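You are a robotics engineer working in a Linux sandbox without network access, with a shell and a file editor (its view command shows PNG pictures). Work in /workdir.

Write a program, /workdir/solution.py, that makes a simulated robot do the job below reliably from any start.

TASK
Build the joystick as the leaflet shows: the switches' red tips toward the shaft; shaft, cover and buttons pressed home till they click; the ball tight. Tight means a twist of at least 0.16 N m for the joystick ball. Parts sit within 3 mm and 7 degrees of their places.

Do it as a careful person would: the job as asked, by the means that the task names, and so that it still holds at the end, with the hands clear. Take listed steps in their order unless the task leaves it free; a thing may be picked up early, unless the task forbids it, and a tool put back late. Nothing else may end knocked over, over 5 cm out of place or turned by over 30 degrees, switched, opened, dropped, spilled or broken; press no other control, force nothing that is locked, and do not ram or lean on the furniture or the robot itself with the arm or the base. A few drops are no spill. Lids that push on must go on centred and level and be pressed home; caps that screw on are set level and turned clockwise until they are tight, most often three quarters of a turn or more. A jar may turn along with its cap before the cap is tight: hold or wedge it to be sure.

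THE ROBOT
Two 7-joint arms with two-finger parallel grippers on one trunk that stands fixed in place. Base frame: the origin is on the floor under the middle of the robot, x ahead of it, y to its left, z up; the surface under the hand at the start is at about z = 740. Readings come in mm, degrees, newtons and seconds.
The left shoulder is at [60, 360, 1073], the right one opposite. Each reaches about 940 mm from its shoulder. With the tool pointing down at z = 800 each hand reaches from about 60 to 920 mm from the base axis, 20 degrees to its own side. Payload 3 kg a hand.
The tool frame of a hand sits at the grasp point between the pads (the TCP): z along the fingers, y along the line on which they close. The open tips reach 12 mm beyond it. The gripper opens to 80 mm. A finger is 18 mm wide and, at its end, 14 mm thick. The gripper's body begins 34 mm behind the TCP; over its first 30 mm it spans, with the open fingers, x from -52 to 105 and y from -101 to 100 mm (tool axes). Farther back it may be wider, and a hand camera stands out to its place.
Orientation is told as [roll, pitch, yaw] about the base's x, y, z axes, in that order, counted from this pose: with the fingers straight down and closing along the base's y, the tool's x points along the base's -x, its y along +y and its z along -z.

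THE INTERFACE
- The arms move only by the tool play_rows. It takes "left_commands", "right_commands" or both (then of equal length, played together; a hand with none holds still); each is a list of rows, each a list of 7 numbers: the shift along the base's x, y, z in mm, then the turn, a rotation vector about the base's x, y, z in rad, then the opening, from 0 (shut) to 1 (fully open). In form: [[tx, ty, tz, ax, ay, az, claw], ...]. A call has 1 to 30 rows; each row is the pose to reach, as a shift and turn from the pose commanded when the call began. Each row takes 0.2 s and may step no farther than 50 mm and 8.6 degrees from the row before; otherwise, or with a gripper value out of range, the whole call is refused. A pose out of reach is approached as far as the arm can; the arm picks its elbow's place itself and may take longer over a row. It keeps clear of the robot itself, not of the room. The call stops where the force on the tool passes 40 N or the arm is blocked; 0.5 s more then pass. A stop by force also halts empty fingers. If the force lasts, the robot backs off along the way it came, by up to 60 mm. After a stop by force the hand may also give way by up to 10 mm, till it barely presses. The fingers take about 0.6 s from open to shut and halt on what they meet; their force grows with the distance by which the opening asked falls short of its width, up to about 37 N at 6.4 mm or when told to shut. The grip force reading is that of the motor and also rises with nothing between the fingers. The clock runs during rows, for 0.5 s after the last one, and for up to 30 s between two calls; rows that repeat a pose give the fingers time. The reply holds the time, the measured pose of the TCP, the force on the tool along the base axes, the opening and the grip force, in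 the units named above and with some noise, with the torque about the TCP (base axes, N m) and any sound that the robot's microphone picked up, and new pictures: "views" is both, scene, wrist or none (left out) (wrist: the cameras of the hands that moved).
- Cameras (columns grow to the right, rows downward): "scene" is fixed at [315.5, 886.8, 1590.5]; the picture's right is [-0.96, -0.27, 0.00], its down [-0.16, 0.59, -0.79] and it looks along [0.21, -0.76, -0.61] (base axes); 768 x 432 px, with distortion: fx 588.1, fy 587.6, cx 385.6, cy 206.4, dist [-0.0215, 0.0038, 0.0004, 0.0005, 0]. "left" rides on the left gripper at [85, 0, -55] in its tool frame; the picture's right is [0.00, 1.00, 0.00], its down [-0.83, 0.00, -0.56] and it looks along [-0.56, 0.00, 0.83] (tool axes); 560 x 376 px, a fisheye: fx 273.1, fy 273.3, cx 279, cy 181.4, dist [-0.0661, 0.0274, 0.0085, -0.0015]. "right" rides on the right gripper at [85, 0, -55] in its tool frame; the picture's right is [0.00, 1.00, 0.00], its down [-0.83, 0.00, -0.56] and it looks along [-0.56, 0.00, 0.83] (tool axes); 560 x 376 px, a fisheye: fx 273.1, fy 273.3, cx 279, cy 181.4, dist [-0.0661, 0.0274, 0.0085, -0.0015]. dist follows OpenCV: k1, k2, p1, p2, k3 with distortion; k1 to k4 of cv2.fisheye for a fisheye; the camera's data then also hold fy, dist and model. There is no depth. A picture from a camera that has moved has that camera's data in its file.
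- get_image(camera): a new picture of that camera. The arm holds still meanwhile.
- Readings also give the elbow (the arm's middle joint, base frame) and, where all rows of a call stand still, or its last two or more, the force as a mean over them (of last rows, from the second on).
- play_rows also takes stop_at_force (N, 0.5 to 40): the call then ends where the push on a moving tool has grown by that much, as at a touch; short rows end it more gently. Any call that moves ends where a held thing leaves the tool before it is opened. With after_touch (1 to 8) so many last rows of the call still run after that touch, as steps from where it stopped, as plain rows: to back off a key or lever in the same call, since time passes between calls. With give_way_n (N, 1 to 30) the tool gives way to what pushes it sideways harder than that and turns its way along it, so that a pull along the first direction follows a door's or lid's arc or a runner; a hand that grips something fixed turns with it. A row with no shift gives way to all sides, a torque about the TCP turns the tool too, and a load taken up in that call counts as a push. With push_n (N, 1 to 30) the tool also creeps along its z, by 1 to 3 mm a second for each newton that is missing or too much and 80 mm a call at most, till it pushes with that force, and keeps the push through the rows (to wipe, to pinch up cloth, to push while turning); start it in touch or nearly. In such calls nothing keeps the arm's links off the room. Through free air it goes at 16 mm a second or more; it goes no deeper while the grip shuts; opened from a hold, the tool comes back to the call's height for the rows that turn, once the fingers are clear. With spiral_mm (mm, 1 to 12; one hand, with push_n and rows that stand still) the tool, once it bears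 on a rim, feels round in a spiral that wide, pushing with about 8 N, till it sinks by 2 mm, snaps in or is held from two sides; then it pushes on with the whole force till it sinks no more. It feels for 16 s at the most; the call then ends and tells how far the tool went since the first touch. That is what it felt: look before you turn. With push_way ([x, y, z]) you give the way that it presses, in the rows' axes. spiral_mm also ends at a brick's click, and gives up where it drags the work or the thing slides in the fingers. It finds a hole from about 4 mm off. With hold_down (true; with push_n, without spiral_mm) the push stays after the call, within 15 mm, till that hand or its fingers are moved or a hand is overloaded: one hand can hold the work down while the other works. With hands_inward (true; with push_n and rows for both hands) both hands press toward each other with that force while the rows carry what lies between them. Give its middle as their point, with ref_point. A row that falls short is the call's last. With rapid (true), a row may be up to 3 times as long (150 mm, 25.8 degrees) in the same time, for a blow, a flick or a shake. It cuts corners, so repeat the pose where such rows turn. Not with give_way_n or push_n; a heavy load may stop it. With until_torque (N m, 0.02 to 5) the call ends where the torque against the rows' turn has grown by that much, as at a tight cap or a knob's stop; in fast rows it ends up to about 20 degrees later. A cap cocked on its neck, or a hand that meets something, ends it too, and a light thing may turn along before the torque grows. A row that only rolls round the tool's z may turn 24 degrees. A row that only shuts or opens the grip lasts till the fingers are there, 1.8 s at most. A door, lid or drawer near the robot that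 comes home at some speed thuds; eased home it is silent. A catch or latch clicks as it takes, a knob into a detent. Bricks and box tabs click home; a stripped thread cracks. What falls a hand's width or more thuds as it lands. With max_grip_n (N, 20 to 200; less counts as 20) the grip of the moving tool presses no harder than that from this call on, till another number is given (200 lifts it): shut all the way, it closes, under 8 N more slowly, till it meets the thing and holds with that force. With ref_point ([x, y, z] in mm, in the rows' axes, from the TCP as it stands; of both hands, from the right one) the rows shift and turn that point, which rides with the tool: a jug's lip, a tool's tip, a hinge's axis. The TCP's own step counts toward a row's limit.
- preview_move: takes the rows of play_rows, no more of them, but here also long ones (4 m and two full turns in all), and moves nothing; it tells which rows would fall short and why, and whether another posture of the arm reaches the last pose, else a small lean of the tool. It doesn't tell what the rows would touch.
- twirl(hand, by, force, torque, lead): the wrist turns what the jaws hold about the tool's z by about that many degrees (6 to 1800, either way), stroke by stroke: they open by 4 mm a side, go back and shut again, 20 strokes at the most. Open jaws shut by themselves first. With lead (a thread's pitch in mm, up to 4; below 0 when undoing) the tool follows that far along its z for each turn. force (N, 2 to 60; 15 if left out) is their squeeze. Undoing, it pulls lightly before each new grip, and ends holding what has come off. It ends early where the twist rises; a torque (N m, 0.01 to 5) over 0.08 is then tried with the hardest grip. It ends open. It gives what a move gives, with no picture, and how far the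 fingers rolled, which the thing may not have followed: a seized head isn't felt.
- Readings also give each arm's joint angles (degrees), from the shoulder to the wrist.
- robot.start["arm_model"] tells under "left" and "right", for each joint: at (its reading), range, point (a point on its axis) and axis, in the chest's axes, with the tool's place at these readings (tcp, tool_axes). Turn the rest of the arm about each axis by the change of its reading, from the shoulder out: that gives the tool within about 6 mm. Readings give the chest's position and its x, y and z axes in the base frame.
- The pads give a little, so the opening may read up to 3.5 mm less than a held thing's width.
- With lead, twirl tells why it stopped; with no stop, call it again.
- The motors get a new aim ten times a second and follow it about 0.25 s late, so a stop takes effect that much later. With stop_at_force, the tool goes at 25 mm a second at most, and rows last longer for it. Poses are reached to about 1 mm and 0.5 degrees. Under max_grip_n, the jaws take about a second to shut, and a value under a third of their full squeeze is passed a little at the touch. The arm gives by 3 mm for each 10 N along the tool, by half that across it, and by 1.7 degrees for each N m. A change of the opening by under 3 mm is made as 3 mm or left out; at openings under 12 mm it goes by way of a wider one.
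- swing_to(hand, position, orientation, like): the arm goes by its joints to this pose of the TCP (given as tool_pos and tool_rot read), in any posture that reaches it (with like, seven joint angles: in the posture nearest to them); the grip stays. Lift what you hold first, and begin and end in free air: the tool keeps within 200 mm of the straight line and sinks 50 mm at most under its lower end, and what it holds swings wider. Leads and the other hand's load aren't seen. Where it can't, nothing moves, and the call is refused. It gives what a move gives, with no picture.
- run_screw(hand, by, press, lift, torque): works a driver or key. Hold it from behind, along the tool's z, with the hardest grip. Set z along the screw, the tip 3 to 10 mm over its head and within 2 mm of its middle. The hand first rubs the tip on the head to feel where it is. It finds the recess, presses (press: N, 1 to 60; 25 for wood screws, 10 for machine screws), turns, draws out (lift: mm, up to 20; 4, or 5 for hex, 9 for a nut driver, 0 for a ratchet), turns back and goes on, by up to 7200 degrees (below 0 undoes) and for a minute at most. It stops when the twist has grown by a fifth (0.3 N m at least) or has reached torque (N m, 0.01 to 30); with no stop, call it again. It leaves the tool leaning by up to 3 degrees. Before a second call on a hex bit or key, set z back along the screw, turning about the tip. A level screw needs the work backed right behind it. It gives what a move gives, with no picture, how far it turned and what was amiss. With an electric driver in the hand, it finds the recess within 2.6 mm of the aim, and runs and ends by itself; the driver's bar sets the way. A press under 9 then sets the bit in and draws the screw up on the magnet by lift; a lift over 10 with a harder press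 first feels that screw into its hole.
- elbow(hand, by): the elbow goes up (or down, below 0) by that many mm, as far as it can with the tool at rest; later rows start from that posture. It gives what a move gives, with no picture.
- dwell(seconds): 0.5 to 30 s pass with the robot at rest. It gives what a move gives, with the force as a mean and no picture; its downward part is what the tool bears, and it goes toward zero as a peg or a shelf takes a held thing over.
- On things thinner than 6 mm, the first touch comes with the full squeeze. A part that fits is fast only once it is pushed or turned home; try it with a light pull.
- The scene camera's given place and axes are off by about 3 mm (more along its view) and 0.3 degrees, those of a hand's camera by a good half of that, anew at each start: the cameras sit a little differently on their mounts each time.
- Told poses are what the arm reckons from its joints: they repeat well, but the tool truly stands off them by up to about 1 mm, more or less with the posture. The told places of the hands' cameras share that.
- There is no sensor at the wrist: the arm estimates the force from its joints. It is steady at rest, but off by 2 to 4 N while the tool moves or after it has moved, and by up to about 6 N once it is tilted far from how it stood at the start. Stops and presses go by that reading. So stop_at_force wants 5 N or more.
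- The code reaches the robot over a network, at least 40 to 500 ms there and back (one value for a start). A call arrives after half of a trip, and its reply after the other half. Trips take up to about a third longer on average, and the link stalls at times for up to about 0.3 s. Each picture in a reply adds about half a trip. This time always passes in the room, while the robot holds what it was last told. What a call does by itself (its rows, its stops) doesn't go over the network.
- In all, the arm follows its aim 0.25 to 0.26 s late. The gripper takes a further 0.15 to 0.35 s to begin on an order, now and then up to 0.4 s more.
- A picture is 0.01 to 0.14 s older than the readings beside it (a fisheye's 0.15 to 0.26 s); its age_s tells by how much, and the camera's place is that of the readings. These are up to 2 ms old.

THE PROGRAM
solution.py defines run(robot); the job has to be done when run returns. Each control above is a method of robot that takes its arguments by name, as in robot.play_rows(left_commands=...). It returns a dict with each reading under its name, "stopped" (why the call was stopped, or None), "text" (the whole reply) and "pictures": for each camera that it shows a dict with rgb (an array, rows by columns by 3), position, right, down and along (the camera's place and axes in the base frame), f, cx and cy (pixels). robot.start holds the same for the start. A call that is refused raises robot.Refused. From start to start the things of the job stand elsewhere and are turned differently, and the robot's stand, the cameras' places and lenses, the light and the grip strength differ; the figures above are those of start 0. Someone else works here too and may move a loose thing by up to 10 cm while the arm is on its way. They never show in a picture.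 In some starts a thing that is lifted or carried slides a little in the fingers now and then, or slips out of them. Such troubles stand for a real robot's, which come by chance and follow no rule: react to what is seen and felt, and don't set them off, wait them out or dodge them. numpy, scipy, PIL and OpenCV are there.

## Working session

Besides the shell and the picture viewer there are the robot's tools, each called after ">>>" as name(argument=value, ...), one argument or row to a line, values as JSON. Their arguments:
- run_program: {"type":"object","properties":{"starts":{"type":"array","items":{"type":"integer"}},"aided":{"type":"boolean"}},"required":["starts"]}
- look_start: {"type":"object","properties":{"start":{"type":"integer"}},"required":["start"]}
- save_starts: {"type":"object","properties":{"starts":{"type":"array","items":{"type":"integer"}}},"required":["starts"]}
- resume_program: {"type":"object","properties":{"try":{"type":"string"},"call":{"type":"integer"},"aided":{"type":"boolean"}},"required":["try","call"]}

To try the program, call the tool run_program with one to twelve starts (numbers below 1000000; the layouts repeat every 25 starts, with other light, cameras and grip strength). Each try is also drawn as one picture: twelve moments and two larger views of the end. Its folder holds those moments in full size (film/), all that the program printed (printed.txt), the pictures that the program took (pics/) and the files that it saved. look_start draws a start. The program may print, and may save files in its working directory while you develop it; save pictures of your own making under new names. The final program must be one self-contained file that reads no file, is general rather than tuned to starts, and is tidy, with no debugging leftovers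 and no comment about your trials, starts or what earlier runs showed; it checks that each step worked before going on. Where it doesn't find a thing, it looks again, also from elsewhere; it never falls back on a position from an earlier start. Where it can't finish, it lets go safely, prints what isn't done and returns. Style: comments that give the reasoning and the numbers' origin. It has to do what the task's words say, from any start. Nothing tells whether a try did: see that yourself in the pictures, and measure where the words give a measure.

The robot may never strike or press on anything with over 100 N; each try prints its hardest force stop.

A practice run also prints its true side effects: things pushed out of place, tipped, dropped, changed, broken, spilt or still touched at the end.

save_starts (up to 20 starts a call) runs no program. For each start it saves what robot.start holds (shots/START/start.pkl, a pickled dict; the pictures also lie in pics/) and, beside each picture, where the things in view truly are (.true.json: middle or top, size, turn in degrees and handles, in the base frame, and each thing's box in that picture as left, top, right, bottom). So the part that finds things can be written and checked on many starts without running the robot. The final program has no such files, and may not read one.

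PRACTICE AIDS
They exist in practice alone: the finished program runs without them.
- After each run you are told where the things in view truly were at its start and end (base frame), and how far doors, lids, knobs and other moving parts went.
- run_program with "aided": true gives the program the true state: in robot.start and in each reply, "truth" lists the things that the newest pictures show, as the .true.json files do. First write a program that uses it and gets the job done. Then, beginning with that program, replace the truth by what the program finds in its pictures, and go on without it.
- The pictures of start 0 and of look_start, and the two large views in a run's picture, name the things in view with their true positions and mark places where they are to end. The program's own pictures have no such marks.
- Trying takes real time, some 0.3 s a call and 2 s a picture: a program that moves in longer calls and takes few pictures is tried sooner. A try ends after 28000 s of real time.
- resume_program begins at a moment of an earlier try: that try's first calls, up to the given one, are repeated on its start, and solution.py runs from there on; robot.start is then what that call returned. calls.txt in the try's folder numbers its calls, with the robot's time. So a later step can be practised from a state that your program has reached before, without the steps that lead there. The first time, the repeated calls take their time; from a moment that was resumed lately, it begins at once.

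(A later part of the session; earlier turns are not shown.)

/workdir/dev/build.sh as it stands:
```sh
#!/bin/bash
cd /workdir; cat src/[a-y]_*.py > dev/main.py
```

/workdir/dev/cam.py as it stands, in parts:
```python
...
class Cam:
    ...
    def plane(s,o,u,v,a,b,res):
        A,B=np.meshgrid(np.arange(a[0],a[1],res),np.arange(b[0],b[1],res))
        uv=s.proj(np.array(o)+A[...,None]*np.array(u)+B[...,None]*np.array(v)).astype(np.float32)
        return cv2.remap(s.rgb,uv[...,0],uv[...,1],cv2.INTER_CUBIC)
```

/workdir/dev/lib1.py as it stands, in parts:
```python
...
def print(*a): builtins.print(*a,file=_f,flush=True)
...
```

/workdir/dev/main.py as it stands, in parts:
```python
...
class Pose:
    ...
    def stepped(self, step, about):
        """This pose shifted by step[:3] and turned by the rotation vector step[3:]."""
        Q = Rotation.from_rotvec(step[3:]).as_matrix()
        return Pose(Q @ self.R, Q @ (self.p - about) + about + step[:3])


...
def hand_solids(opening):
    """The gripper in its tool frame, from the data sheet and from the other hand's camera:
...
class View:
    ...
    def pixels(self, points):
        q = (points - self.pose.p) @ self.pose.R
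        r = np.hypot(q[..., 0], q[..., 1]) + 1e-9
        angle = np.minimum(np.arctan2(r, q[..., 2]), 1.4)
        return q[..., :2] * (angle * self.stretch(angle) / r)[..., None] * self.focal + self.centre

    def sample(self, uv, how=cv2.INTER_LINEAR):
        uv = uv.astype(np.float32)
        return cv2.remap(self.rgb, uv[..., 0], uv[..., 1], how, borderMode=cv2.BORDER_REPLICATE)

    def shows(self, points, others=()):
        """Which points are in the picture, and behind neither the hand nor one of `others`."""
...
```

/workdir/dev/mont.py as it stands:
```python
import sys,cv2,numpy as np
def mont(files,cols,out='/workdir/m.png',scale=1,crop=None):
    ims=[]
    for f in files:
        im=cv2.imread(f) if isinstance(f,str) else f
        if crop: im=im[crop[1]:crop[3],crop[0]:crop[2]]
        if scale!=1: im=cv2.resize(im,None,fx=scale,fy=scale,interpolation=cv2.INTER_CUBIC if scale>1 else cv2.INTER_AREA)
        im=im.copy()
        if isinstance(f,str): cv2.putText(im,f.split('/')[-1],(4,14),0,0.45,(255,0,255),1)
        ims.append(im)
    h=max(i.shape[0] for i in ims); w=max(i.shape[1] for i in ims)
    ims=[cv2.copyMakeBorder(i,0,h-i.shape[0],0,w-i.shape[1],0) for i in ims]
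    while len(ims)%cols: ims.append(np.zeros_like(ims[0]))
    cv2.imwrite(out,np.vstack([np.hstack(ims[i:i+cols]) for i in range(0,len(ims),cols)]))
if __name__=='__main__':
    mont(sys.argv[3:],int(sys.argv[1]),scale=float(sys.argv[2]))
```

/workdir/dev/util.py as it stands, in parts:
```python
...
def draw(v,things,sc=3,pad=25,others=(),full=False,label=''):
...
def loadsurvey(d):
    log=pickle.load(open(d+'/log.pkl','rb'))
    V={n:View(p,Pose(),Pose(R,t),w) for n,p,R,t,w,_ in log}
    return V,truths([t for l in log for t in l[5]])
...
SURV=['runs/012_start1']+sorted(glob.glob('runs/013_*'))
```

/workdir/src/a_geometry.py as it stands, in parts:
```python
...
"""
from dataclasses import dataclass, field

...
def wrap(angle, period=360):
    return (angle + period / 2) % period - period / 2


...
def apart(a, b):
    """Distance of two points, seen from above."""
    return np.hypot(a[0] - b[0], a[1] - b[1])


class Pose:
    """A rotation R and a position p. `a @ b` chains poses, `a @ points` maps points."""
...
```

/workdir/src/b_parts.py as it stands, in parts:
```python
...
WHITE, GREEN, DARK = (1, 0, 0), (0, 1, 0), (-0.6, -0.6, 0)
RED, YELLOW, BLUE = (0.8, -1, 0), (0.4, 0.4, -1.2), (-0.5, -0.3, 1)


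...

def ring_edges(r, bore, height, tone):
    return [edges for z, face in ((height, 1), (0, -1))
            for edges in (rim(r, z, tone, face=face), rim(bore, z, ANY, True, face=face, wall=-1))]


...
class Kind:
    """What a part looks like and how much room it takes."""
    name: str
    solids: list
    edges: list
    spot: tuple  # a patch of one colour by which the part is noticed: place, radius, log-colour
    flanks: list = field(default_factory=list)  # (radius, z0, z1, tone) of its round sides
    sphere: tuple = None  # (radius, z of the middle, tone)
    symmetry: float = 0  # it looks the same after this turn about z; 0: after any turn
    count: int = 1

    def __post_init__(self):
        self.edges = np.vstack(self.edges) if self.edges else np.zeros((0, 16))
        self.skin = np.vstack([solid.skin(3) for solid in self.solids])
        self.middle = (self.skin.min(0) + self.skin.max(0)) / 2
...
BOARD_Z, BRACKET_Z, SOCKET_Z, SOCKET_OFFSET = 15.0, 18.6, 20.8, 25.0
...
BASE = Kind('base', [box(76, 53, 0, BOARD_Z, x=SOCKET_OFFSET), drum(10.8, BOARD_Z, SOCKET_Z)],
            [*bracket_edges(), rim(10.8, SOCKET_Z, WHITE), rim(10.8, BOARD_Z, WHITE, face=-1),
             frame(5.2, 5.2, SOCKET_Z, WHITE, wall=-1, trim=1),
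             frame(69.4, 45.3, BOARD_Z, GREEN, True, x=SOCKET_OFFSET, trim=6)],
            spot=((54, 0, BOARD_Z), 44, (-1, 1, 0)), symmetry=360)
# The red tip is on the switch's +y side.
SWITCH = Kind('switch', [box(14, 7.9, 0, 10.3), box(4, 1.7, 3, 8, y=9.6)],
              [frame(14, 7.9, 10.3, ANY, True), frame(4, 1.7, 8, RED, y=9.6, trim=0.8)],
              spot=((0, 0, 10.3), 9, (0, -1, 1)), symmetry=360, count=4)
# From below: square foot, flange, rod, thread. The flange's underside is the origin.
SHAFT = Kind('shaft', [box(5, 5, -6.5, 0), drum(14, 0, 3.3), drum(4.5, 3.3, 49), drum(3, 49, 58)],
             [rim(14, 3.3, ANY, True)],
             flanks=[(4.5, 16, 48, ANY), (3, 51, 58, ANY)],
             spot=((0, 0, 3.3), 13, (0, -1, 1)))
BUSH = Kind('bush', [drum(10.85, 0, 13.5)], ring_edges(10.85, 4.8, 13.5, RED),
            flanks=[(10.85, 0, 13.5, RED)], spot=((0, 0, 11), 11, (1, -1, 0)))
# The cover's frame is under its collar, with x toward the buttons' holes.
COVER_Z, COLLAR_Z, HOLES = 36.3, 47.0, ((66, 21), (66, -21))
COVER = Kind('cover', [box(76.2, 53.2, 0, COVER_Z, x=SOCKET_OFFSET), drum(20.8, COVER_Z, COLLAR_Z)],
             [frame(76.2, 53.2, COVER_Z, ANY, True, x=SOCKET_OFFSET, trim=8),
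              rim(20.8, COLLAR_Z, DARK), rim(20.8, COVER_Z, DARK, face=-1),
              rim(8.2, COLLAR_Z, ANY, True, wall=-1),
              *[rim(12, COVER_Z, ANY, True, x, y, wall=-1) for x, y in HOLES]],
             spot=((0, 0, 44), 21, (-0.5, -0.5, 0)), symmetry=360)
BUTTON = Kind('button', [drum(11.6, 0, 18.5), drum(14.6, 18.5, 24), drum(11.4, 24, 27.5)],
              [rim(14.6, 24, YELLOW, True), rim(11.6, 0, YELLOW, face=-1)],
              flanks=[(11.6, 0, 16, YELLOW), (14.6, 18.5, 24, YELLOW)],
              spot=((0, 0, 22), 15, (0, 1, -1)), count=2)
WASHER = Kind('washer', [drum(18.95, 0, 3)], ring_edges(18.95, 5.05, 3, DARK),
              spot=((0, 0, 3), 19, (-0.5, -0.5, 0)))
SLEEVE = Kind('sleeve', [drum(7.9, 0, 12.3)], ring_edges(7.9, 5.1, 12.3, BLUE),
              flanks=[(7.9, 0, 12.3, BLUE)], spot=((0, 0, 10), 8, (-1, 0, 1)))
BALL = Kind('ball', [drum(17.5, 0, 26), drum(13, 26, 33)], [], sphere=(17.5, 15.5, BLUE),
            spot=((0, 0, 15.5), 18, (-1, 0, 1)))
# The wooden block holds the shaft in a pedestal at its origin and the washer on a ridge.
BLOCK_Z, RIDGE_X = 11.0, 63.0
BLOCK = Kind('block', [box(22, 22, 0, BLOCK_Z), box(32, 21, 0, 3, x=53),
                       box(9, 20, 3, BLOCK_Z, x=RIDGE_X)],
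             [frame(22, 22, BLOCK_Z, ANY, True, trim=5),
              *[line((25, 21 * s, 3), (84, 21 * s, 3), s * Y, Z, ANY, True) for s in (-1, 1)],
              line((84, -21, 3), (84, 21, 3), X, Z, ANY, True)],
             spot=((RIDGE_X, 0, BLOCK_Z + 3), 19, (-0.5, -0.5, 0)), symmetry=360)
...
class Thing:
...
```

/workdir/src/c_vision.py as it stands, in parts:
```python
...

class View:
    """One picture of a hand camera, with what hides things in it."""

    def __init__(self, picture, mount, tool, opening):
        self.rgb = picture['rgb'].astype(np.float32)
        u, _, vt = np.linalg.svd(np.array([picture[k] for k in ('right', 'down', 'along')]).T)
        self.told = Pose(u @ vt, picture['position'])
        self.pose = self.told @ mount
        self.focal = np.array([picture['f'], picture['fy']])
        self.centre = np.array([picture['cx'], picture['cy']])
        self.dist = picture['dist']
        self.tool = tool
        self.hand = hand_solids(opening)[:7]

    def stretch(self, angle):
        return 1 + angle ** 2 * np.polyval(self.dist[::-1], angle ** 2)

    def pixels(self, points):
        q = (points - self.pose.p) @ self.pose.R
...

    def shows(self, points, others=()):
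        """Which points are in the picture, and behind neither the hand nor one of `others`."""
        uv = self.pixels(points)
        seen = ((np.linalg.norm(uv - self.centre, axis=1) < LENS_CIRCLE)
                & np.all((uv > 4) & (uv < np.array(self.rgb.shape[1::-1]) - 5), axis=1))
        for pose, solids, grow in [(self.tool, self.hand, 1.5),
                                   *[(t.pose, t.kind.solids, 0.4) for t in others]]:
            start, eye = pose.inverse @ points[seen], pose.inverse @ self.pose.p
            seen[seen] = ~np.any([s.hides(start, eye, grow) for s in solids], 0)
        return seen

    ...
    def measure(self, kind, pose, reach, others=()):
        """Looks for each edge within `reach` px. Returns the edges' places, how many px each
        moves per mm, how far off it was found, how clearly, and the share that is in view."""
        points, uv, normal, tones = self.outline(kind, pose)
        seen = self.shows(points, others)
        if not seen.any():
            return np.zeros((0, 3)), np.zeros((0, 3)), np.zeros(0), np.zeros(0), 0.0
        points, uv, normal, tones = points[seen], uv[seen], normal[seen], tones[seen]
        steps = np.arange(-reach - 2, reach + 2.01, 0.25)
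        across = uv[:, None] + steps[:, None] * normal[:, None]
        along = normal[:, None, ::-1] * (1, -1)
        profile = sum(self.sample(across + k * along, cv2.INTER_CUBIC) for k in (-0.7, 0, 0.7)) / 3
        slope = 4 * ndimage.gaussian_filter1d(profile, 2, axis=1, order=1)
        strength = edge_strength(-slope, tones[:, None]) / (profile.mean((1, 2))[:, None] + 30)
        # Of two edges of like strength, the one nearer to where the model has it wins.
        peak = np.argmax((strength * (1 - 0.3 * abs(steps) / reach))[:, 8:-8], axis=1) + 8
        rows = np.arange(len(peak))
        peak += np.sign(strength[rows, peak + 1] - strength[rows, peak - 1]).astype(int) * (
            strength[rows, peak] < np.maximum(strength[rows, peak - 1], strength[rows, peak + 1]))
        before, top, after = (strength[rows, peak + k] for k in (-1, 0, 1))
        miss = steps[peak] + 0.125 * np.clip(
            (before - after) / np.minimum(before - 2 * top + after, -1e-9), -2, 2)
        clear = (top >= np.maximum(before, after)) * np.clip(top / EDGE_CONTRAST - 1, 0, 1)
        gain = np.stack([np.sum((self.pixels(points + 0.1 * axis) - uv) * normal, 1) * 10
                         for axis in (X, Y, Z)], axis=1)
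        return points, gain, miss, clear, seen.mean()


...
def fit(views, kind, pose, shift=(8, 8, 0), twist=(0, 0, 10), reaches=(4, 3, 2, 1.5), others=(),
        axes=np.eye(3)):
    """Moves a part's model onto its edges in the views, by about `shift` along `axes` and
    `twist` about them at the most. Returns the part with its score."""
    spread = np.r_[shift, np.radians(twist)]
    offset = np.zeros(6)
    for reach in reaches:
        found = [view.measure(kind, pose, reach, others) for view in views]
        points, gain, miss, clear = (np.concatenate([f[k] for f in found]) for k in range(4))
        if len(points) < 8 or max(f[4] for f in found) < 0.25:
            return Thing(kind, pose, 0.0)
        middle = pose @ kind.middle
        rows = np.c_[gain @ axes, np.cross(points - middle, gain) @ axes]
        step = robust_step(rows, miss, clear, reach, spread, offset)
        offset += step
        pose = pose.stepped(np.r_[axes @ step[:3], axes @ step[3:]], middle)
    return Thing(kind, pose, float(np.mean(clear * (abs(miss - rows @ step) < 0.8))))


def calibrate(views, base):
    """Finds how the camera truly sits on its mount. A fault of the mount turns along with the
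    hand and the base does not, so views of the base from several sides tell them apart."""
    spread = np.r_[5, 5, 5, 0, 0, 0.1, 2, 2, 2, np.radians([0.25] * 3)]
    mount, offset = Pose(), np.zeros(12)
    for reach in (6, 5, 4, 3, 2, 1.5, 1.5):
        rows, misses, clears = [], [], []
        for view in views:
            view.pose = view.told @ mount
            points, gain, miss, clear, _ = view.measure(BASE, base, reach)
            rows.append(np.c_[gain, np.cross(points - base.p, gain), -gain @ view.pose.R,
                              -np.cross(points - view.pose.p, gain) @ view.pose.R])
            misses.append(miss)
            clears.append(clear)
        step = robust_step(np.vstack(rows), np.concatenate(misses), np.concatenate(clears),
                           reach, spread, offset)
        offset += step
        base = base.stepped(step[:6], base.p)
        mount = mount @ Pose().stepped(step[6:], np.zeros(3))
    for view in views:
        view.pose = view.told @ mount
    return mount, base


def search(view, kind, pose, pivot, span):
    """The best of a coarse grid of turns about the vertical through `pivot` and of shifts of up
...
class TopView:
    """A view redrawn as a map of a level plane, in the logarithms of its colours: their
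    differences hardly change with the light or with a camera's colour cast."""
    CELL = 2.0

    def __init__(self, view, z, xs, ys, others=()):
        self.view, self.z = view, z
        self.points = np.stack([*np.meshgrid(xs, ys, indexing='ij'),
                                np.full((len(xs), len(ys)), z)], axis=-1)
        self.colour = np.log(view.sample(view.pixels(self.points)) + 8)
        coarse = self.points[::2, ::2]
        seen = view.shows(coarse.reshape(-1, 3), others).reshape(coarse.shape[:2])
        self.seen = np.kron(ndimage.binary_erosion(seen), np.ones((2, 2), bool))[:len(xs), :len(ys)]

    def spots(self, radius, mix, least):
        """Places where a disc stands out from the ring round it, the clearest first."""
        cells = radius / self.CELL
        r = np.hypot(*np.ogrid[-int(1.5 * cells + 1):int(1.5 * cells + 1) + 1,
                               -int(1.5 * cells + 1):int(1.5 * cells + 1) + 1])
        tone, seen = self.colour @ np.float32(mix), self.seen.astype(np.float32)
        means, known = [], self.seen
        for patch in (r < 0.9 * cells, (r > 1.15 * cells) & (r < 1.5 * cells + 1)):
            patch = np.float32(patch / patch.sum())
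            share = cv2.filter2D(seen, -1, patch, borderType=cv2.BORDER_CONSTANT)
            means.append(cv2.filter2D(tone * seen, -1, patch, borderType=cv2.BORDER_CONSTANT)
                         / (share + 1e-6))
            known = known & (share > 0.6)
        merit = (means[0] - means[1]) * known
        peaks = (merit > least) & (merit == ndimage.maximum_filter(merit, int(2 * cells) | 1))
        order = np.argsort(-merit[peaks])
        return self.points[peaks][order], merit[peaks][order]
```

```bash
cd /workdir; python3 - <<'E'
s=open('src/b_parts.py').read()
rep={"44, (-1, 1, 0))":"44, (-1, 1, 0), 0.3)","9, (0, -1, 1))":"9, (0, -1, 1), 0.07)","13, (0, -1, 1))":"13, (0, -1, 1), 0.08)",
"11, (1, -1, 0))":"11, (1, -1, 0), 0.3)","21, (-0.5, -0.5, 0))":"21, (-0.5, -0.5, 0), 0.3)","15, (0, 1, -1))":"15, (0, 1, -1), 0.2)",
"19, (-0.5, -0.5, 0))":"19, (-0.5, -0.5, 0), 0.3)","8, (-1, 0, 1))":"8, (-1, 0, 1), 0.25)","18, (-1, 0, 1))":"18, (-1, 0, 1), 0.4)",
"    spot: tuple  # a patch of one colour by which the part is noticed: place, radius, log-colour\n":"    # The patch of one colour by which the part is noticed: its place and radius, the mix of\n    # logarithms of R, G and B in which it stands out, and half of how much it usually does.\n    spot: tuple\n"}
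for a,b in rep.items():
    assert a in s,a
    s=s.replace(a,b)
open('src/b_parts.py','w').write(s)
s=open('src/c_vision.py').read()
s=s.replace('''        """Looks for each edge within `reach` px. Returns the edges' places, how many px each
        moves per mm, how far off it was found, how clearly, and the share that is in view."""''','''        """Looks for each of a part's edges within `reach` px of where the pose puts it."""''')
s=s.replace('''            return np.zeros((0, 3)), np.zeros((0, 3)), np.zeros(0), np.zeros(0), 0.0
''','''            return Edges(np.zeros((0, 3)), np.zeros((0, 3)), *np.zeros((3, 0)), 0.0)
''')
s=s.replace("        return points, gain, miss, clear, seen.mean()","        return Edges(points, gain, miss, clear, tones.any(1), seen.mean())")
s=s.replace('''

class View:''','''
# Edges as found in a view: their places, by how many px each moves per mm, how many px off and
# how clearly it was found, whether it is one of the part's own colour, and the share in view.
Edges = namedtuple('Edges', 'points gain miss clear coloured share')


class View:''')
s=s.replace('''        points, gain, miss, clear = (np.concatenate([f[k] for f in found]) for k in range(4))
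        if len(points) < 8 or max(f[4] for f in found) < 0.25:''','''        points, gain, miss, clear, coloured = map(np.concatenate, list(zip(*found))[:5])
        if len(points) < 8 or max(edges.share for edges in found) < 0.25:''')
s=s.replace('''    return Thing(kind, pose, float(np.mean(clear * (abs(miss - rows @ step) < 0.8))))''','''    # Any clutter has edges, so those of the part's own colour have to agree by themselves too.
    agree = clear * (abs(miss - rows @ step) < 1)
    return Thing(kind, pose, min(agree.mean(), agree[coloured > 0].mean() if coloured.any() else 1))''')
s=s.replace("points, gain, miss, clear, _ = view.measure(BASE, base, reach)","points, gain, miss, clear = view.measure(BASE, base, reach)[:4]")
s=s.replace('''    hand and the base does not, so views of the base from several sides tell them apart."""
    spread = np.r_[5, 5, 5, 0, 0, 0.1, 2, 2, 2, np.radians([0.25] * 3)]''','''    hand and the base does not, so views of the base from several sides tell them apart. That
    leaves out the height, which is why the base's height has to be known."""
    spread = np.r_[5, 5, 0, 0, 0, 0.1, 2, 2, 2, np.radians([0.25] * 3)]''')
s=s.replace('''        order = np.argsort(-merit[peaks])
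        return self.points[peaks][order], merit[peaks][order]''','''        return self.points[peaks][np.argsort(-merit[peaks])]''')
open('src/c_vision.py','w').write(s)
s=open('src/a_geometry.py').read()
s=s.replace("from dataclasses import","from collections import namedtuple\nfrom dataclasses import")
open('src/a_geometry.py','w').write(s)
E
cat > src/d_finding.py <<'E'

# ------------------------------------------------------------------------------- finding

LOOSE_KINDS = (COVER, BLOCK, SHAFT, WASHER, BALL, BUTTON, BUSH, SLEEVE, SWITCH)
SURE = 0.45  # the score from which a part counts as found


def top_view(view, z):
    """A level plane as far as the camera looks down on it at more than about 35 degrees."""
    size = 1.3 * (view.pose.p[2] - z)
    middle = view.pose.p + 0.3 * size * view.pose.R[:, 2]
    return TopView(view, z, *(c + np.arange(-size, size, TopView.CELL) for c in middle[:2]))


def rest_heights(kind, table):
    return [table + BLOCK_Z] if kind in (SHAFT, WASHER) else [table]


def refit(views, thing, lift=0.0, reaches=(4, 3, 2, 1.5), others=()):
    """Fits a part that rests where it is: it may have shifted, turned, and risen by `lift`."""
    return fit(views, thing.kind, thing.pose, (8, 8, lift), (0, 0, 10 * bool(thing.kind.symmetry)),
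               reaches, others)


def notice(view, kinds, table):
    """Everything in one view that looks like a part of these kinds."""
    top, found = top_view(view, table + 12), []
    for kind in kinds:
        spot, radius, mix, least = kind.spot
        for place in top.spots(radius, mix, least)[:4 * kind.count + 6]:
            for z in rest_heights(kind, table):
                ray = place - view.pose.p
                pivot = view.pose.p + ray * (z + spot[2] - view.pose.p[2]) / ray[2]
                start = search(view, kind, Pose(p=pivot - spot), pivot, 3 + radius / 4)
                found.append(refit([view], Thing(kind, start), reaches=(3, 2, 1.5)))
    return [thing for thing in found if thing.score > SURE]


def identify(views, kinds, table):
    """The parts that hold up in all the views, the likeliest first. Printed pictures of parts,
    as on the leaflet, don't: they are not at the height of the table, so they seem to wander."""
    things = []
    for guess in sorted((t for v in views for t in notice(v, kinds, table)), key=lambda t: -t.score):
        if not any(t.kind is guess.kind and apart(t.middle, guess.middle) < 5
                   and abs(wrap(t.pose.yaw - guess.pose.yaw)) < 20 for t in things):
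            things.append(refit(views, guess, reaches=(3, 2, 2)))
    return sorted((t for t in things if t.score > 0.7 * SURE), key=lambda t: -t.score)

E
dev/build.sh; cat > dev/t4.py <<'E'
from util import *
import time,collections
res=collections.defaultdict(list); out={}
for d in SURV:
    V,T=loadsurvey(d); t0=time.time()
    b=max(notice(V['first'],[BASE],740),key=lambda t:t.score)
    cv=[v for n,v in V.items() if n[0]=='c']
    m,bp=calibrate(cv,b.pose)
    vs=[v for n,v in V.items() if n[0] in 'st']
    for v in vs: v.pose=v.told@m
    F=identify(vs,LOOSE_KINDS,740); out[d]=(m,bp,[(f.kind.name,f.pose,f.score) for f in F])
    print(d,m.p.round(2),round(time.time()-t0,1),'missed',[t.kind.name for t in T if t.kind is not BASE and min((apart(f.middle,t.middle) for f in F if t.kind is f.kind),default=99)>4])
    for f in F:
        e,t=min(((apart(f.middle,t.middle),t) for t in T if t.kind is f.kind),key=lambda x:x[0])
        ok=e<4 and (not f.kind.symmetry or abs(wrap(f.pose.yaw-t.pose.yaw))<8)
        near=min(T,key=lambda t:apart(f.middle,t.middle))
        res[f.kind.name].append((ok,f.score,e,d[-7:],f.middle.round()[:2].tolist(),near.kind.name,round(apart(near.middle,f.middle))))
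for k,r in res.items():
    g=np.array([x[1:3] for x in r if x[0]]); b=sorted([x for x in r if not x[0]],key=lambda x:-x[1])
    print(k,len(g),'score',np.percentile(g[:,0],[0,25,50,90]).round(2),'err',np.percentile(g[:,1],[50,95]).round(1),'| false',len(b),[(round(x[1],2),*x[3:]) for x in b[:4]])
pickle.dump(out,open('dev/surv.pkl','wb'))
E
python3 dev/t4.py | sed 's/np.float64//g'
```

```text
Traceback (most recent call last):
  File "<stdin>", line 7, in <module>
AssertionError: 18, (-1, 0, 1))
Traceback (most recent call last):
  File "/workdir/dev/t4.py", line 6, in <module>
    b=max(notice(V['first'],[BASE],740),key=lambda t:t.score)
          ~~~~~~^^^^^^^^^^^^^^^^^^^^^^^
  File "/workdir/dev/main.py", line 530, in notice
    spot, radius, mix, least = kind.spot
    ^^^^^^^^^^^^^^^^^^^^^^^^
ValueError: not enough values to unpack (expected 4, got 3)
```

```bash
cd /workdir; python3 - <<'E'
s=open('src/b_parts.py').read()
rep={" 44, (-1, 1, 0))":" 44, (-1, 1, 0), 0.3)"," 9, (0, -1, 1))":" 9, (0, -1, 1), 0.07)"," 13, (0, -1, 1))":" 13, (0, -1, 1), 0.08)",
" 11, (1, -1, 0))":" 11, (1, -1, 0), 0.3)"," 21, (-0.5, -0.5, 0))":" 21, (-0.5, -0.5, 0), 0.3)"," 15, (0, 1, -1))":" 15, (0, 1, -1), 0.2)",
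" 19, (-0.5, -0.5, 0))":" 19, (-0.5, -0.5, 0), 0.3)"," 8, (-1, 0, 1))":" 8, (-1, 0, 1), 0.25)"," 18, (-1, 0, 1))":" 18, (-1, 0, 1), 0.4)",
"    spot: tuple  # a patch of one colour by which the part is noticed: place, radius, log-colour\n":"    # The patch of one colour by which the part is noticed: its place and radius, the mix of\n    # logarithms of R, G and B in which it stands out, and half of how much it usually does.\n    spot: tuple\n"}
for a,b in rep.items():
    assert a in s,a
    s=s.replace(a,b)
open('src/b_parts.py','w').write(s)
s=open('src/c_vision.py').read()
s=s.replace('''        """Looks for each edge within `reach` px. Returns the edges' places, how many px each
        moves per mm, how far off it was found, how clearly, and the share that is in view."""''','''        """Looks for each of a part's edges within `reach` px of where the pose puts it."""''')
s=s.replace('''            return np.zeros((0, 3)), np.zeros((0, 3)), np.zeros(0), np.zeros(0), 0.0
''','''            return Edges(np.zeros((0, 3)), np.zeros((0, 3)), *np.zeros((3, 0)), 0.0)
''')
s=s.replace("        return points, gain, miss, clear, seen.mean()","        return Edges(points, gain, miss, clear, tones.any(1), seen.mean())")
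s=s.replace('''

class View:''','''
# Edges as found in a view: their places, by how many px each moves per mm, how many px off and
# how clearly it was found, whether it is one of the part's own colour, and the share in view.
Edges = namedtuple('Edges', 'points gain miss clear coloured share')


class View:''')
s=s.replace('''        points, gain, miss, clear = (np.concatenate([f[k] for f in found]) for k in range(4))
        if len(points) < 8 or max(f[4] for f in found) < 0.25:''','''        points, gain, miss, clear, coloured = map(np.concatenate, list(zip(*found))[:5])
        if len(points) < 8 or max(edges.share for edges in found) < 0.25:''')
s=s.replace('''    return Thing(kind, pose, float(np.mean(clear * (abs(miss - rows @ step) < 0.8))))''','''    # Any clutter has edges, so those of the part's own colour have to agree by themselves too.
    agree = clear * (abs(miss - rows @ step) < 1)
    return Thing(kind, pose, min(agree.mean(), agree[coloured > 0].mean() if coloured.any() else 1))''')
s=s.replace("points, gain, miss, clear, _ = view.measure(BASE, base, reach)","points, gain, miss, clear = view.measure(BASE, base, reach)[:4]")
s=s.replace('''    hand and the base does not, so views of the base from several sides tell them apart."""
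    spread = np.r_[5, 5, 5, 0, 0, 0.1, 2, 2, 2, np.radians([0.25] * 3)]''','''    hand and the base does not, so views of the base from several sides tell them apart. That
    leaves out the height, which is why the base's height has to be known."""
    spread = np.r_[5, 5, 0, 0, 0, 0.1, 2, 2, 2, np.radians([0.25] * 3)]''')
s=s.replace('''        order = np.argsort(-merit[peaks])
        return self.points[peaks][order], merit[peaks][order]''','''        return self.points[peaks][np.argsort(-merit[peaks])]''')
open('src/c_vision.py','w').write(s)
s=open('src/a_geometry.py').read()
s=s.replace("from dataclasses import","from collections import namedtuple\nfrom dataclasses import")
open('src/a_geometry.py','w').write(s)
E
dev/build.sh; python3 dev/t4.py | sed 's/np.float64//g'
```

```text
runs/012_start1 [ 0.24  1.55 -2.97] 34.9 missed ['switch']
runs/013_start10 [ 1.67 -0.55 -1.04] 33.6 missed ['switch', 'switch']
runs/013_start13 [-0.22 -0.68  1.25] 33.4 missed []
runs/013_start14 [-0.06 -0.03 -2.86] 31.8 missed []
runs/013_start15 [-0.79 -0.76 -3.54] 29.1 missed ['switch', 'switch']
runs/013_start20 [-0.12  0.11  3.88] 29.4 missed ['switch', 'switch', 'switch', 'switch', 'ball']
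runs/013_start23 [1.13 0.36 0.71] 29.7 missed ['switch']
runs/013_start3 [ 1.16 -0.32 -1.07] 28.3 missed ['switch', 'switch']
runs/013_start5 [ 0.25 -0.9   0.77] 30.9 missed ['switch', 'switch']
runs/013_start7 [ 1.37  1.82 -2.78] 28.1 missed []
runs/013_start9 [ 0.49 -2.01  1.05] 27.7 missed ['switch', 'switch', 'switch']
bush 11 score [0.62 0.74 0.91 0.97] err [1.3 2.4] | false 6 [((0.46), '_start7', [600.0, -319.0], 'switch', 0), ((0.36), '_start7', [690.0, -313.0], 'switch', 5), ((0.36), '_start5', [737.0, -505.0], 'switch', 4), ((0.34), '_start3', [729.0, -255.0], 'base', 25)]
cover 11 score [0.75 0.92 0.95 0.99] err [1.6 2.9] | false 0 []
button 22 score [0.35 0.54 0.65 0.79] err [1.  2.4] | false 6 [((0.43), 'start13', [754.0, 194.0], 'button', 181), ((0.37), '_start3', [702.0, 146.0], 'cover', 173), ((0.37), '_start7', [751.0, 294.0], 'cover', 191), ((0.36), '_start1', [604.0, 193.0], 'button', 97)]
washer 11 score [0.59 0.79 0.83 0.89] err [0.9 1.7] | false 37 [((0.47), '_start7', [618.0, 98.0], 'ball', 3), ((0.46), '_start7', [1147.0, -239.0], 'switch', 227), ((0.46), '_start3', [613.0, -441.0], 'ball', 2), ((0.45), 'start13', [602.0, -335.0], 'ball', 4)]
shaft 11 score [0.72 0.83 0.86 0.9 ] err [1.  1.6] | false 42 [((0.46), '_start5', [592.0, 180.0], 'cover', 132), ((0.45), '_start3', [691.0, 130.0], 'cover', 166), ((0.44), '_start7', [758.0, 275.0], 'cover', 172), ((0.43), '_start7', [757.0, 253.0], 'cover', 153)]
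block 11 score [0.58 0.74 0.77 0.82] err [1.3 2.1] | false 135 [((0.62), 'start23', [445.0, -221.0], 'switch', 109), ((0.6), '_start3', [698.0, -256.0], 'base', 40), ((0.58), '_start7', [747.0, -156.0], 'base', 42), ((0.57), '_start5', [344.0, -242.0], 'switch', 96)]
switch 27 score [0.34 0.57 0.59 0.76] err [1.1 2.1] | false 89 [((0.59), '_start7', [752.0, 259.0], 'cover', 161), ((0.52), '_start7', [753.0, 260.0], 'cover', 161), ((0.52), 'start13', [903.0, -467.0], 'washer', 14), ((0.51), '_start7', [903.0, 330.0], 'cover', 216)]
sleeve 11 score [0.49 0.59 0.62 0.71] err [1.3 1.8] | false 4 [((0.43), '_start3', [1101.0, -87.0], 'button', 282), ((0.41), 'start23', [1060.0, -53.0], 'button', 244), ((0.35), '_start7', [733.0, 272.0], 'cover', 182), ((0.34), '_start3', [1100.0, -143.0], 'button', 265)]
ball 10 score [0.41 0.46 0.48 0.52] err [1.3 2.2] | false 1 [((0.32), '_start3', [703.0, -264.0], 'base', 32)]
```

```bash
cd /workdir; cat > dev/t6.py <<'E'
from util import *
import collections
out=pickle.load(open('dev/surv.pkl','rb'))
def ringp(r,z,x=0,y=0,n=8): a=np.arange(n)*2*np.pi/n; return np.c_[x+r*np.cos(a),y+r*np.sin(a),z+0*a]
marks={'switch top':(SWITCH,np.array([[x,y,10.3] for x in(-6,0,6) for y in(-3,2)])),'tip':(SWITCH,np.array([[x,9.8,8] for x in(-1,1)])),'flange':(SHAFT,ringp(10,3.3)),'washer':(WASHER,ringp(12,3)),'cover':(COVER,ringp(32,36.3)),'collar':(COVER,ringp(14,47)),'bush':(BUSH,ringp(8,13.5)),'button':(BUTTON,ringp(7,27.5)),'ball':(BALL,ringp(6,33)),'sleeve':(SLEEVE,ringp(6.5,12.3)),'ped':(BLOCK,ringp(18,11)),'pcb':(BASE,ringp(20,15,65))}
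S=collections.defaultdict(list); ims=[]
for d in SURV:
    V,T=loadsurvey(d); m,bp,F=out[d]; vs=[v for n,v in V.items() if n[0] in 'st']
    for v in vs: v.pose=v.told@m
    B=bp@(25,0,0)
    def col(v,P): 
        L=np.log(v.sample(v.pixels(P)[None])[0]+8); return np.c_[L[:,0]-L[:,1],L[:,2]-L[:,1],L[:,1]]
    g=np.array([[x,y,0] for x in range(-180,150,10) for y in range(-280,280,10)])+B
    ref=np.median(np.vstack([col(v,g[v.shows(g)]) for v in vs]),0)
    S['ref'].append(ref[None])
    for v in vs:
        for nm,P in (('mat',g),('woodL',B+[[x,y,0] for x in range(-200,150,10) for y in range(310,360,10)]),('woodR',B+[[x,y,0] for x in range(-200,150,10) for y in range(-390,-310,10)]),('wall',B+[[x,y,0] for x in range(-200,150,10) for y in range(-500,-430,10)]),('leaf',B+[[x,y,0] for x in range(280,340,5) for y in range(-100,50,10)])):
            s=v.shows(P)&(np.hypot(*(P-v.pose.p)[:,:2].T)<350)
            if s.any(): S[nm].append(col(v,P[s])-ref)
    for t in T:
        t2=fit(vs,t.kind,t.pose,twist=(0,0,10*bool(t.kind.symmetry)))
        if t.kind is BALL:
            v=min(vs,key=lambda v:apart(v.pose.p,t.middle)); t3=refit([v],t2); e=v.measure(BALL,t3.pose,3); print(d,'ball',round(t3.score,2),np.percentile(e.miss,[10,50,90]).round(2),e.clear.mean().round(2)); ims.append(draw(v,[t3],5,6))
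        for nm,(k,P) in marks.items():
            if k is t.kind:
                for v in vs:
                    Q=t2.pose@P; s=v.shows(Q)
                    if s.all() and apart(v.pose.p,t.middle)<200: S[nm].append(np.median(col(v,Q)-ref,0)[None])
for k,l in S.items():
    a=np.vstack(l); print(f'{k:10}',len(a),*[np.percentile(a[:,i],[2,15,50,85,98]).round(2) for i in range(3)])
mont(ims,6)
E
python3 dev/t6.py
```

```text
runs/012_start1 ball 0.46 [-1.31 -0.64  0.03] 0.77
runs/013_start10 ball 0.31 [-2.03 -0.87  0.01] 0.85
runs/013_start13 ball 0.48 [-1.28 -0.43  0.07] 0.77
runs/013_start14 ball 0.6 [-0.82 -0.27 -0.  ] 0.96
runs/013_start15 ball 0.35 [-1.59 -0.79  0.04] 0.69
runs/013_start20 ball 0.27 [-1.83 -0.65  0.  ] 0.6
runs/013_start23 ball 0.48 [-0.95 -0.48  0.04] 0.75
runs/013_start3 ball 0.6 [-0.8  -0.35 -0.05] 0.79
runs/013_start5 ball 0.38 [-1.51 -0.5   0.05] 0.75
runs/013_start7 ball 0.33 [-1.72 -0.61 -0.01] 0.79
runs/013_start9 ball 0.31 [-1.44 -0.55  0.03] 0.58
ref        11 [-0.19 -0.15 -0.13 -0.11 -0.1 ] [-0.31 -0.3  -0.27 -0.25 -0.24] [4.76 4.77 4.92 4.95 4.96]
mat        94536 [-1.41 -0.04  0.    0.12  0.4 ] [-0.33 -0.07  0.    0.03  0.14] [-0.9  -0.33 -0.    0.22  0.59]
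woodL      5455 [0.15 0.25 0.35 0.39 0.47] [-0.39 -0.13 -0.11  0.05  0.11] [-0.33  0.31  0.4   0.54  0.69]
woodR      7706 [0.39 0.41 0.42 0.44 0.45] [-0.2  -0.17 -0.14 -0.12 -0.1 ] [-0.46 -0.3  -0.15  0.01  0.1 ]
wall       3376 [0.27 0.28 0.29 0.31 0.32] [0.04 0.06 0.08 0.09 0.11] [-0.18 -0.1  -0.02  0.05  0.13]
leaf       2261 [-0.12  0.28  0.32  0.35  0.47] [-1.03 -0.11  0.05  0.08  0.72] [-0.8  -0.12  0.15  0.38  0.43]
switch top 102 [0.24 0.25 0.26 0.27 0.28] [0.13 0.14 0.15 0.17 0.2 ] [-0.24 -0.05  0.21  0.37  0.47]
tip        104 [0.58 0.77 1.01 1.23 1.44] [-0.11 -0.05  0.04  0.1   0.13] [-1.26 -0.9  -0.49 -0.21  0.13]
bush       26 [0.97 1.03 1.09 1.13 1.17] [-0.28 -0.23 -0.18 -0.12 -0.08] [-1.   -0.84 -0.49 -0.37 -0.25]
washer     28 [0.26 0.31 0.33 0.34 0.37] [0.06 0.07 0.1  0.13 0.18] [-1.53 -1.49 -1.24 -0.89 -0.66]
sleeve     25 [-0.24 -0.21 -0.11  0.07  0.17] [0.47 0.52 0.62 0.68 0.72] [-0.84 -0.71 -0.33 -0.07  0.08]
flange     34 [0.25 0.26 0.28 0.28 0.29] [0.09 0.1  0.11 0.13 0.15] [-0.08 -0.04  0.27  0.43  0.48]
cover      17 [0.12 0.16 0.21 0.27 0.28] [0.04 0.04 0.07 0.09 0.12] [0.33 0.5  0.57 0.6  0.68]
collar     18 [0.32 0.36 0.41 0.44 0.45] [-0.04 -0.02  0.01  0.08  0.12] [-0.3  -0.23 -0.14 -0.06  0.02]
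button     46 [0.14 0.18 0.28 0.4  0.42] [-1.72 -1.46 -0.65 -0.43 -0.32] [0.14 0.27 0.51 0.6  0.64]
ball       24 [-0.37 -0.34 -0.31 -0.26 -0.2 ] [0.78 0.8  0.81 0.82 0.84] [-0.63 -0.49 -0.3  -0.19 -0.15]
pcb        54 [-1.59 -1.51 -1.35 -0.49 -0.43] [-0.33 -0.3  -0.26 -0.18 -0.16] [-0.57 -0.43 -0.14  0.04  0.1 ]
ped        29 [0.39 0.4  0.41 0.42 0.42] [-0.14 -0.14 -0.12 -0.1  -0.09] [-0.29 -0.22  0.1   0.22  0.27]
```

View /workdir/m.png

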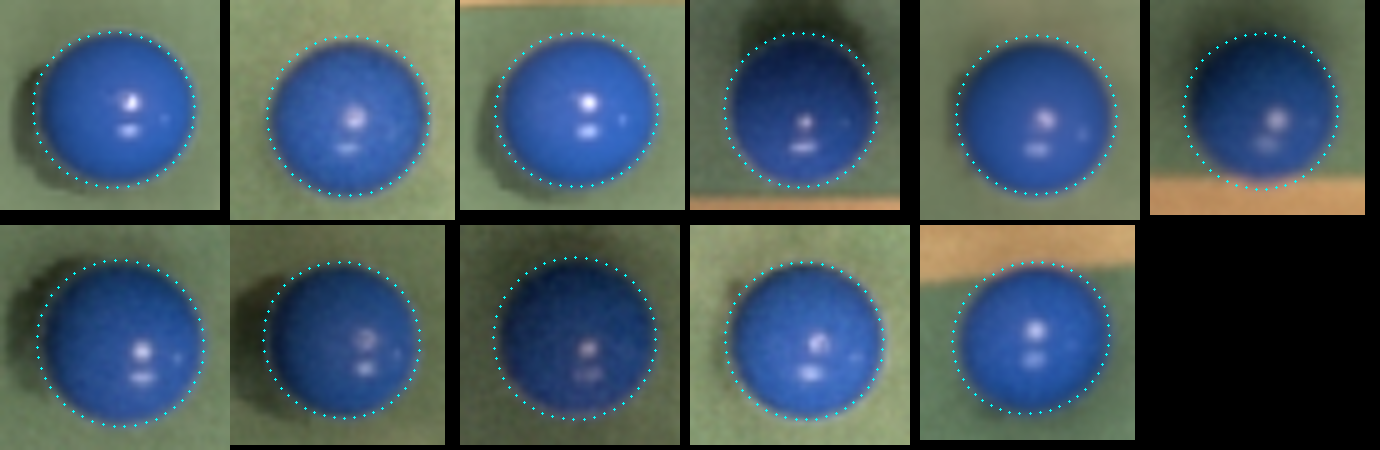

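```bash
cd /workdir; python3 - <<'E'
s=open('src/b_parts.py').read()
def rep(a,b):
    global s
    assert a in s,a
    s=s.replace(a,b)
rep("(-0.5, -0.3, 1)\n","""(-0.5, -0.7, 0.7)

# Ranges of log(R/G), log(B/G) and log(G), each less that of the mat in the same picture, so that
# neither the light nor a camera's colour cast counts.
COLOURS = {
    'mat': ((-0.13, 0.13), (-0.12, 0.13), (-9, 9)),
    'wood': ((0.13, 0.6), (-0.3, -0.03), (-9, 9)),
    'board': ((-9, -0.22), (-9, 0), (-9, 9)),
    'grey': ((0.12, 0.4), (0.04, 0.3), (-1.3, 9)),
    'cream': ((0.03, 0.4), (-0.05, 0.3), (-0.6, 9)),
    'black': ((0.1, 0.55), (-0.1, 0.35), (-9, -0.1)),
    'red': ((0.48, 9), (-0.5, 0.4), (-9, 9)),
    'yellow': ((0, 0.7), (-9, -0.24), (-9, 9)),
    'blue': ((-9, 0.3), (0.33, 9), (-9, 9)),
}
""")
rep('''def ring_edges(''','''def dots(r, z, x=0, y=0):
    """Points in a circle on a level face, at which its colour is checked."""
    a = np.radians(np.arange(0, 360, 30))
    return np.c_[x + r * np.cos(a), y + r * np.sin(a), np.full(12, z + 0.5)]


def ring_edges(''')
rep("    spot: tuple\n","    spot: tuple\n    marks: list  # (colour, points on the part that have it); the first is the spot's\n")
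rep("0.3), symmetry=360)\n# The red","0.3), marks=[('board', dots(20, BOARD_Z, 65))],\n            symmetry=360)\n# The red")
rep("0.07), symmetry=360, count=4)","0.07),\n              marks=[('grey', dots(5, 10.3)), ('red', dots(0.4, 7.7, y=9.8))], symmetry=360, count=4)")
rep("13, (0, -1, 1), 0.08))","13, (0, -1, 1), 0.08), marks=[('grey', dots(10, 3.3))])")
rep("11, (1, -1, 0), 0.3))","11, (1, -1, 0), 0.3),\n            marks=[('red', dots(8, 13.5))])")
rep("21, (-0.5, -0.5, 0), 0.3), symmetry=360)","21, (-0.5, -0.5, 0), 0.3),\n             marks=[('cream', dots(36, COVER_Z)), ('cream', dots(20, COVER_Z, 66, 21))], symmetry=360)")
rep("0.2), count=2)","0.2), marks=[('yellow', dots(8, 27.5))], count=2)")
rep("spot=((0, 0, 3), 19, (-0.5, -0.5, 0), 0.3))","spot=((0, 0, 3), 19, (-0.5, -0.5, 0), 0.3), marks=[('black', dots(13, 3))])")
rep("8, (-1, 0, 1), 0.25))","8, (-1, 0, 1), 0.25),\n              marks=[('blue', dots(6.5, 12.3))])")
rep("18, (-1, 0, 1), 0.4))","18, (-1, 0, 1), 0.4), marks=[('blue', dots(9, 33))])")
rep("19, (-0.5, -0.5, 0), 0.3), symmetry=360)","19, (-0.5, -0.5, 0), 0.3),\n             marks=[('wood', dots(18.5, BLOCK_Z)), ('black', dots(13, BLOCK_Z + 3, RIDGE_X))],\n             symmetry=360)")
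rep("sphere=(17.5, 15.5, BLUE)","sphere=(17.4, 15.5, BLUE)")
rep("; the first is the spot's","")
open('src/b_parts.py','w').write(s)
s=open('src/c_vision.py').read()
rep('''        self.hand = hand_solids(opening)[:7]
''','''        self.hand = hand_solids(opening)[:7]
        # The mat is the one large thing of a dull green: green exceeds red by a tenth or so.
        shades = shade(self.rgb[::4, ::4].reshape(-1, 3))
        mat = shades[(shades[:, 0] > -0.35) & (shades[:, 0] < -0.02) & (shades[:, 1] < -0.1)]
        self.mat = np.median(mat, 0) if len(mat) > 200 else np.array([-0.14, -0.28, 4.8])
''')
rep('''class View:''','''def shade(rgb):
    """log(R/G), log(B/G) and log(G); the 8 keeps the grain of dark pixels from counting."""
    return np.log(rgb + 8) @ np.float32([[1, 0, 0], [-1, -1, 1], [0, 1, 0]])


class View:''')
rep('''    def shows(self''','''    def has_colour(self, rgb, name):
        low, high = np.array(COLOURS[name]).T + self.mat
        shades = shade(rgb)
        return np.all((shades > low) & (shades < high), axis=-1)

    def shows(self''')
rep("return Edges(np.zeros((0, 3)), np.zeros((0, 3)), *np.zeros((3, 0)), 0.0)","return Edges(np.zeros((0, 3)), np.zeros((0, 3)), np.zeros(0), np.zeros(0), 0.0)")
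rep("clear, tones.any(1), seen.mean())","clear, seen.mean())")
rep("""# how clearly it was found, whether it is one of the part's own colour, and the share in view.
Edges = namedtuple('Edges', 'points gain miss clear coloured share')""","""# how clearly it was found, and the share of them that is in view.
Edges = namedtuple('Edges', 'points gain miss clear share')""")
rep("clear, coloured = map(np.concatenate, list(zip(*found))[:5])","clear = map(np.concatenate, list(zip(*found))[:4])")
a=s.index("    # Any clutter has edges"); b=s.index("def calibrate")
s=s[:a]+'''    agreement = np.mean(clear * (abs(miss - rows @ step) < 1))
    return Thing(kind, pose, agreement * colour_match(views, Thing(kind, pose), others))


def colour_match(views, thing, others=()):
    """1 if the part has its colours at three quarters of its marks or more, else less."""
    match = 1.0
    for name, points in thing.kind.marks:
        points = thing.pose @ points
        hits = np.concatenate([view.has_colour(view.sample(view.pixels(points)[None])[0], name)
                               [view.shows(points, [thing, *others])] for view in views])
        # A mark that is out of sight counts for a little less than one that is borne out.
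        match = min(match, hits.mean() / 0.75 if len(hits) else 0.9)
    return match


'''+s[b:]
rep('''    """A view redrawn as a map of a level plane, in the logarithms of its colours: their
    differences hardly change with the light or with a camera's colour cast."""''','''    """A view redrawn as a map of a level plane."""''')
rep('''        self.view, self.z = view, z
''','''        self.view = view
''')
rep("self.colour = np.log(view.sample(view.pixels(self.points)) + 8)","self.rgb = view.sample(view.pixels(self.points))")
rep("self.colour @ np.float32(mix)","np.log(self.rgb + 8) @ np.float32(mix)")
open('src/c_vision.py','w').write(s)
s=open('src/d_finding.py').read()
rep('''                start = search(view, kind, Pose(p=pivot - spot), pivot, 3 + radius / 4)
                found.append(refit([view], Thing(kind, start), reaches=(3, 2, 1.5)))
''','''                guess = Thing(kind, Pose(p=pivot - spot))
                if not could_be(view, guess, pivot):
                    continue
                start = search(view, kind, guess.pose, pivot, 3 + radius / 4)
                # A switch's outline is nearly the same both ways round; its tip's colour decides.
                for angle in (0, np.pi) if kind is SWITCH else (0,):
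                    guess.pose = start.stepped(np.r_[0, 0, 0, Z * angle], pivot)
                    found.append(refit([view], guess, reaches=(3, 2, 1.5)))
''')
rep('''def notice(''','''def could_be(view, guess, pivot):
    """A quick test that spares the search: each of the part's colours shows near `pivot`."""
    for name, points in guess.kind.marks:
        size = np.linalg.norm(guess.pose @ points - pivot, axis=1).max() + 4
        x, y = np.meshgrid(*[np.linspace(-size, size, 25)] * 2)
        near = view.sample(view.pixels(pivot + np.stack([x, y, 0 * x], -1)))
        if view.has_colour(near, name).sum() < 3:
            return False
    return True


def notice(''')
open('src/d_finding.py','w').write(s)
E
dev/build.sh; python3 dev/t4.py | sed 's/np.float64//g'
```

```text
runs/012_start1 [ 0.24  1.55 -2.97] 26.6 missed ['switch']
runs/013_start10 [ 1.67 -0.55 -1.04] 28.4 missed ['switch', 'switch']
runs/013_start13 [-0.22 -0.68  1.25] 26.3 missed []
runs/013_start14 [-0.06 -0.03 -2.86] 24.7 missed []
runs/013_start15 [-0.79 -0.76 -3.54] 23.9 missed []
runs/013_start20 [-0.12  0.11  3.88] 23.9 missed ['switch', 'switch', 'switch', 'switch', 'ball']
runs/013_start23 [1.13 0.36 0.71] 22.8 missed ['switch']
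runs/013_start3 [ 1.16 -0.32 -1.07] 22.5 missed []
runs/013_start5 [ 0.25 -0.9   0.77] 24.9 missed ['switch', 'switch']
runs/013_start7 [ 1.37  1.82 -2.78] 23.3 missed []
runs/013_start9 [ 0.49 -2.01  1.05] 24.3 missed ['switch', 'switch']
bush 11 score [0.66 0.79 0.93 0.98] err [1.3 2.4] | false 0 []
cover 11 score [0.75 0.92 0.95 0.99] err [1.6 2.9] | false 0 []
switch 32 score [0.73 0.87 0.9  0.95] err [1.1 2.1] | false 0 []
button 22 score [0.47 0.65 0.73 0.83] err [1.1 2.4] | false 0 []
sleeve 11 score [0.54 0.82 0.89 0.94] err [1.3 1.9] | false 7 [((0.5), '_start1', [613.0, 164.0], 'button', 72), ((0.44), 'start13', [733.0, 169.0], 'button', 149), ((0.42), '_start7', [729.0, 274.0], 'cover', 186), ((0.4), 'start10', [731.0, 230.0], 'cover', 207)]
washer 11 score [0.65 0.8  0.85 0.91] err [0.9 1.7] | false 1 [((0.33), '_start7', [1147.0, -239.0], 'switch', 227)]
ball 10 score [0.61 0.76 0.82 0.95] err [1.1 2. ] | false 0 []
shaft 11 score [0.72 0.83 0.86 0.9 ] err [1.  1.6] | false 0 []
block 11 score [0.58 0.74 0.77 0.82] err [1.3 2.1] | false 10 [((0.51), '_start5', [345.0, -351.0], 'bush', 124), ((0.49), 'start23', [478.0, -282.0], 'switch', 70), ((0.47), 'start23', [445.0, -354.0], 'switch', 91), ((0.46), 'start14', [442.0, -309.0], 'bush', 212)]
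```

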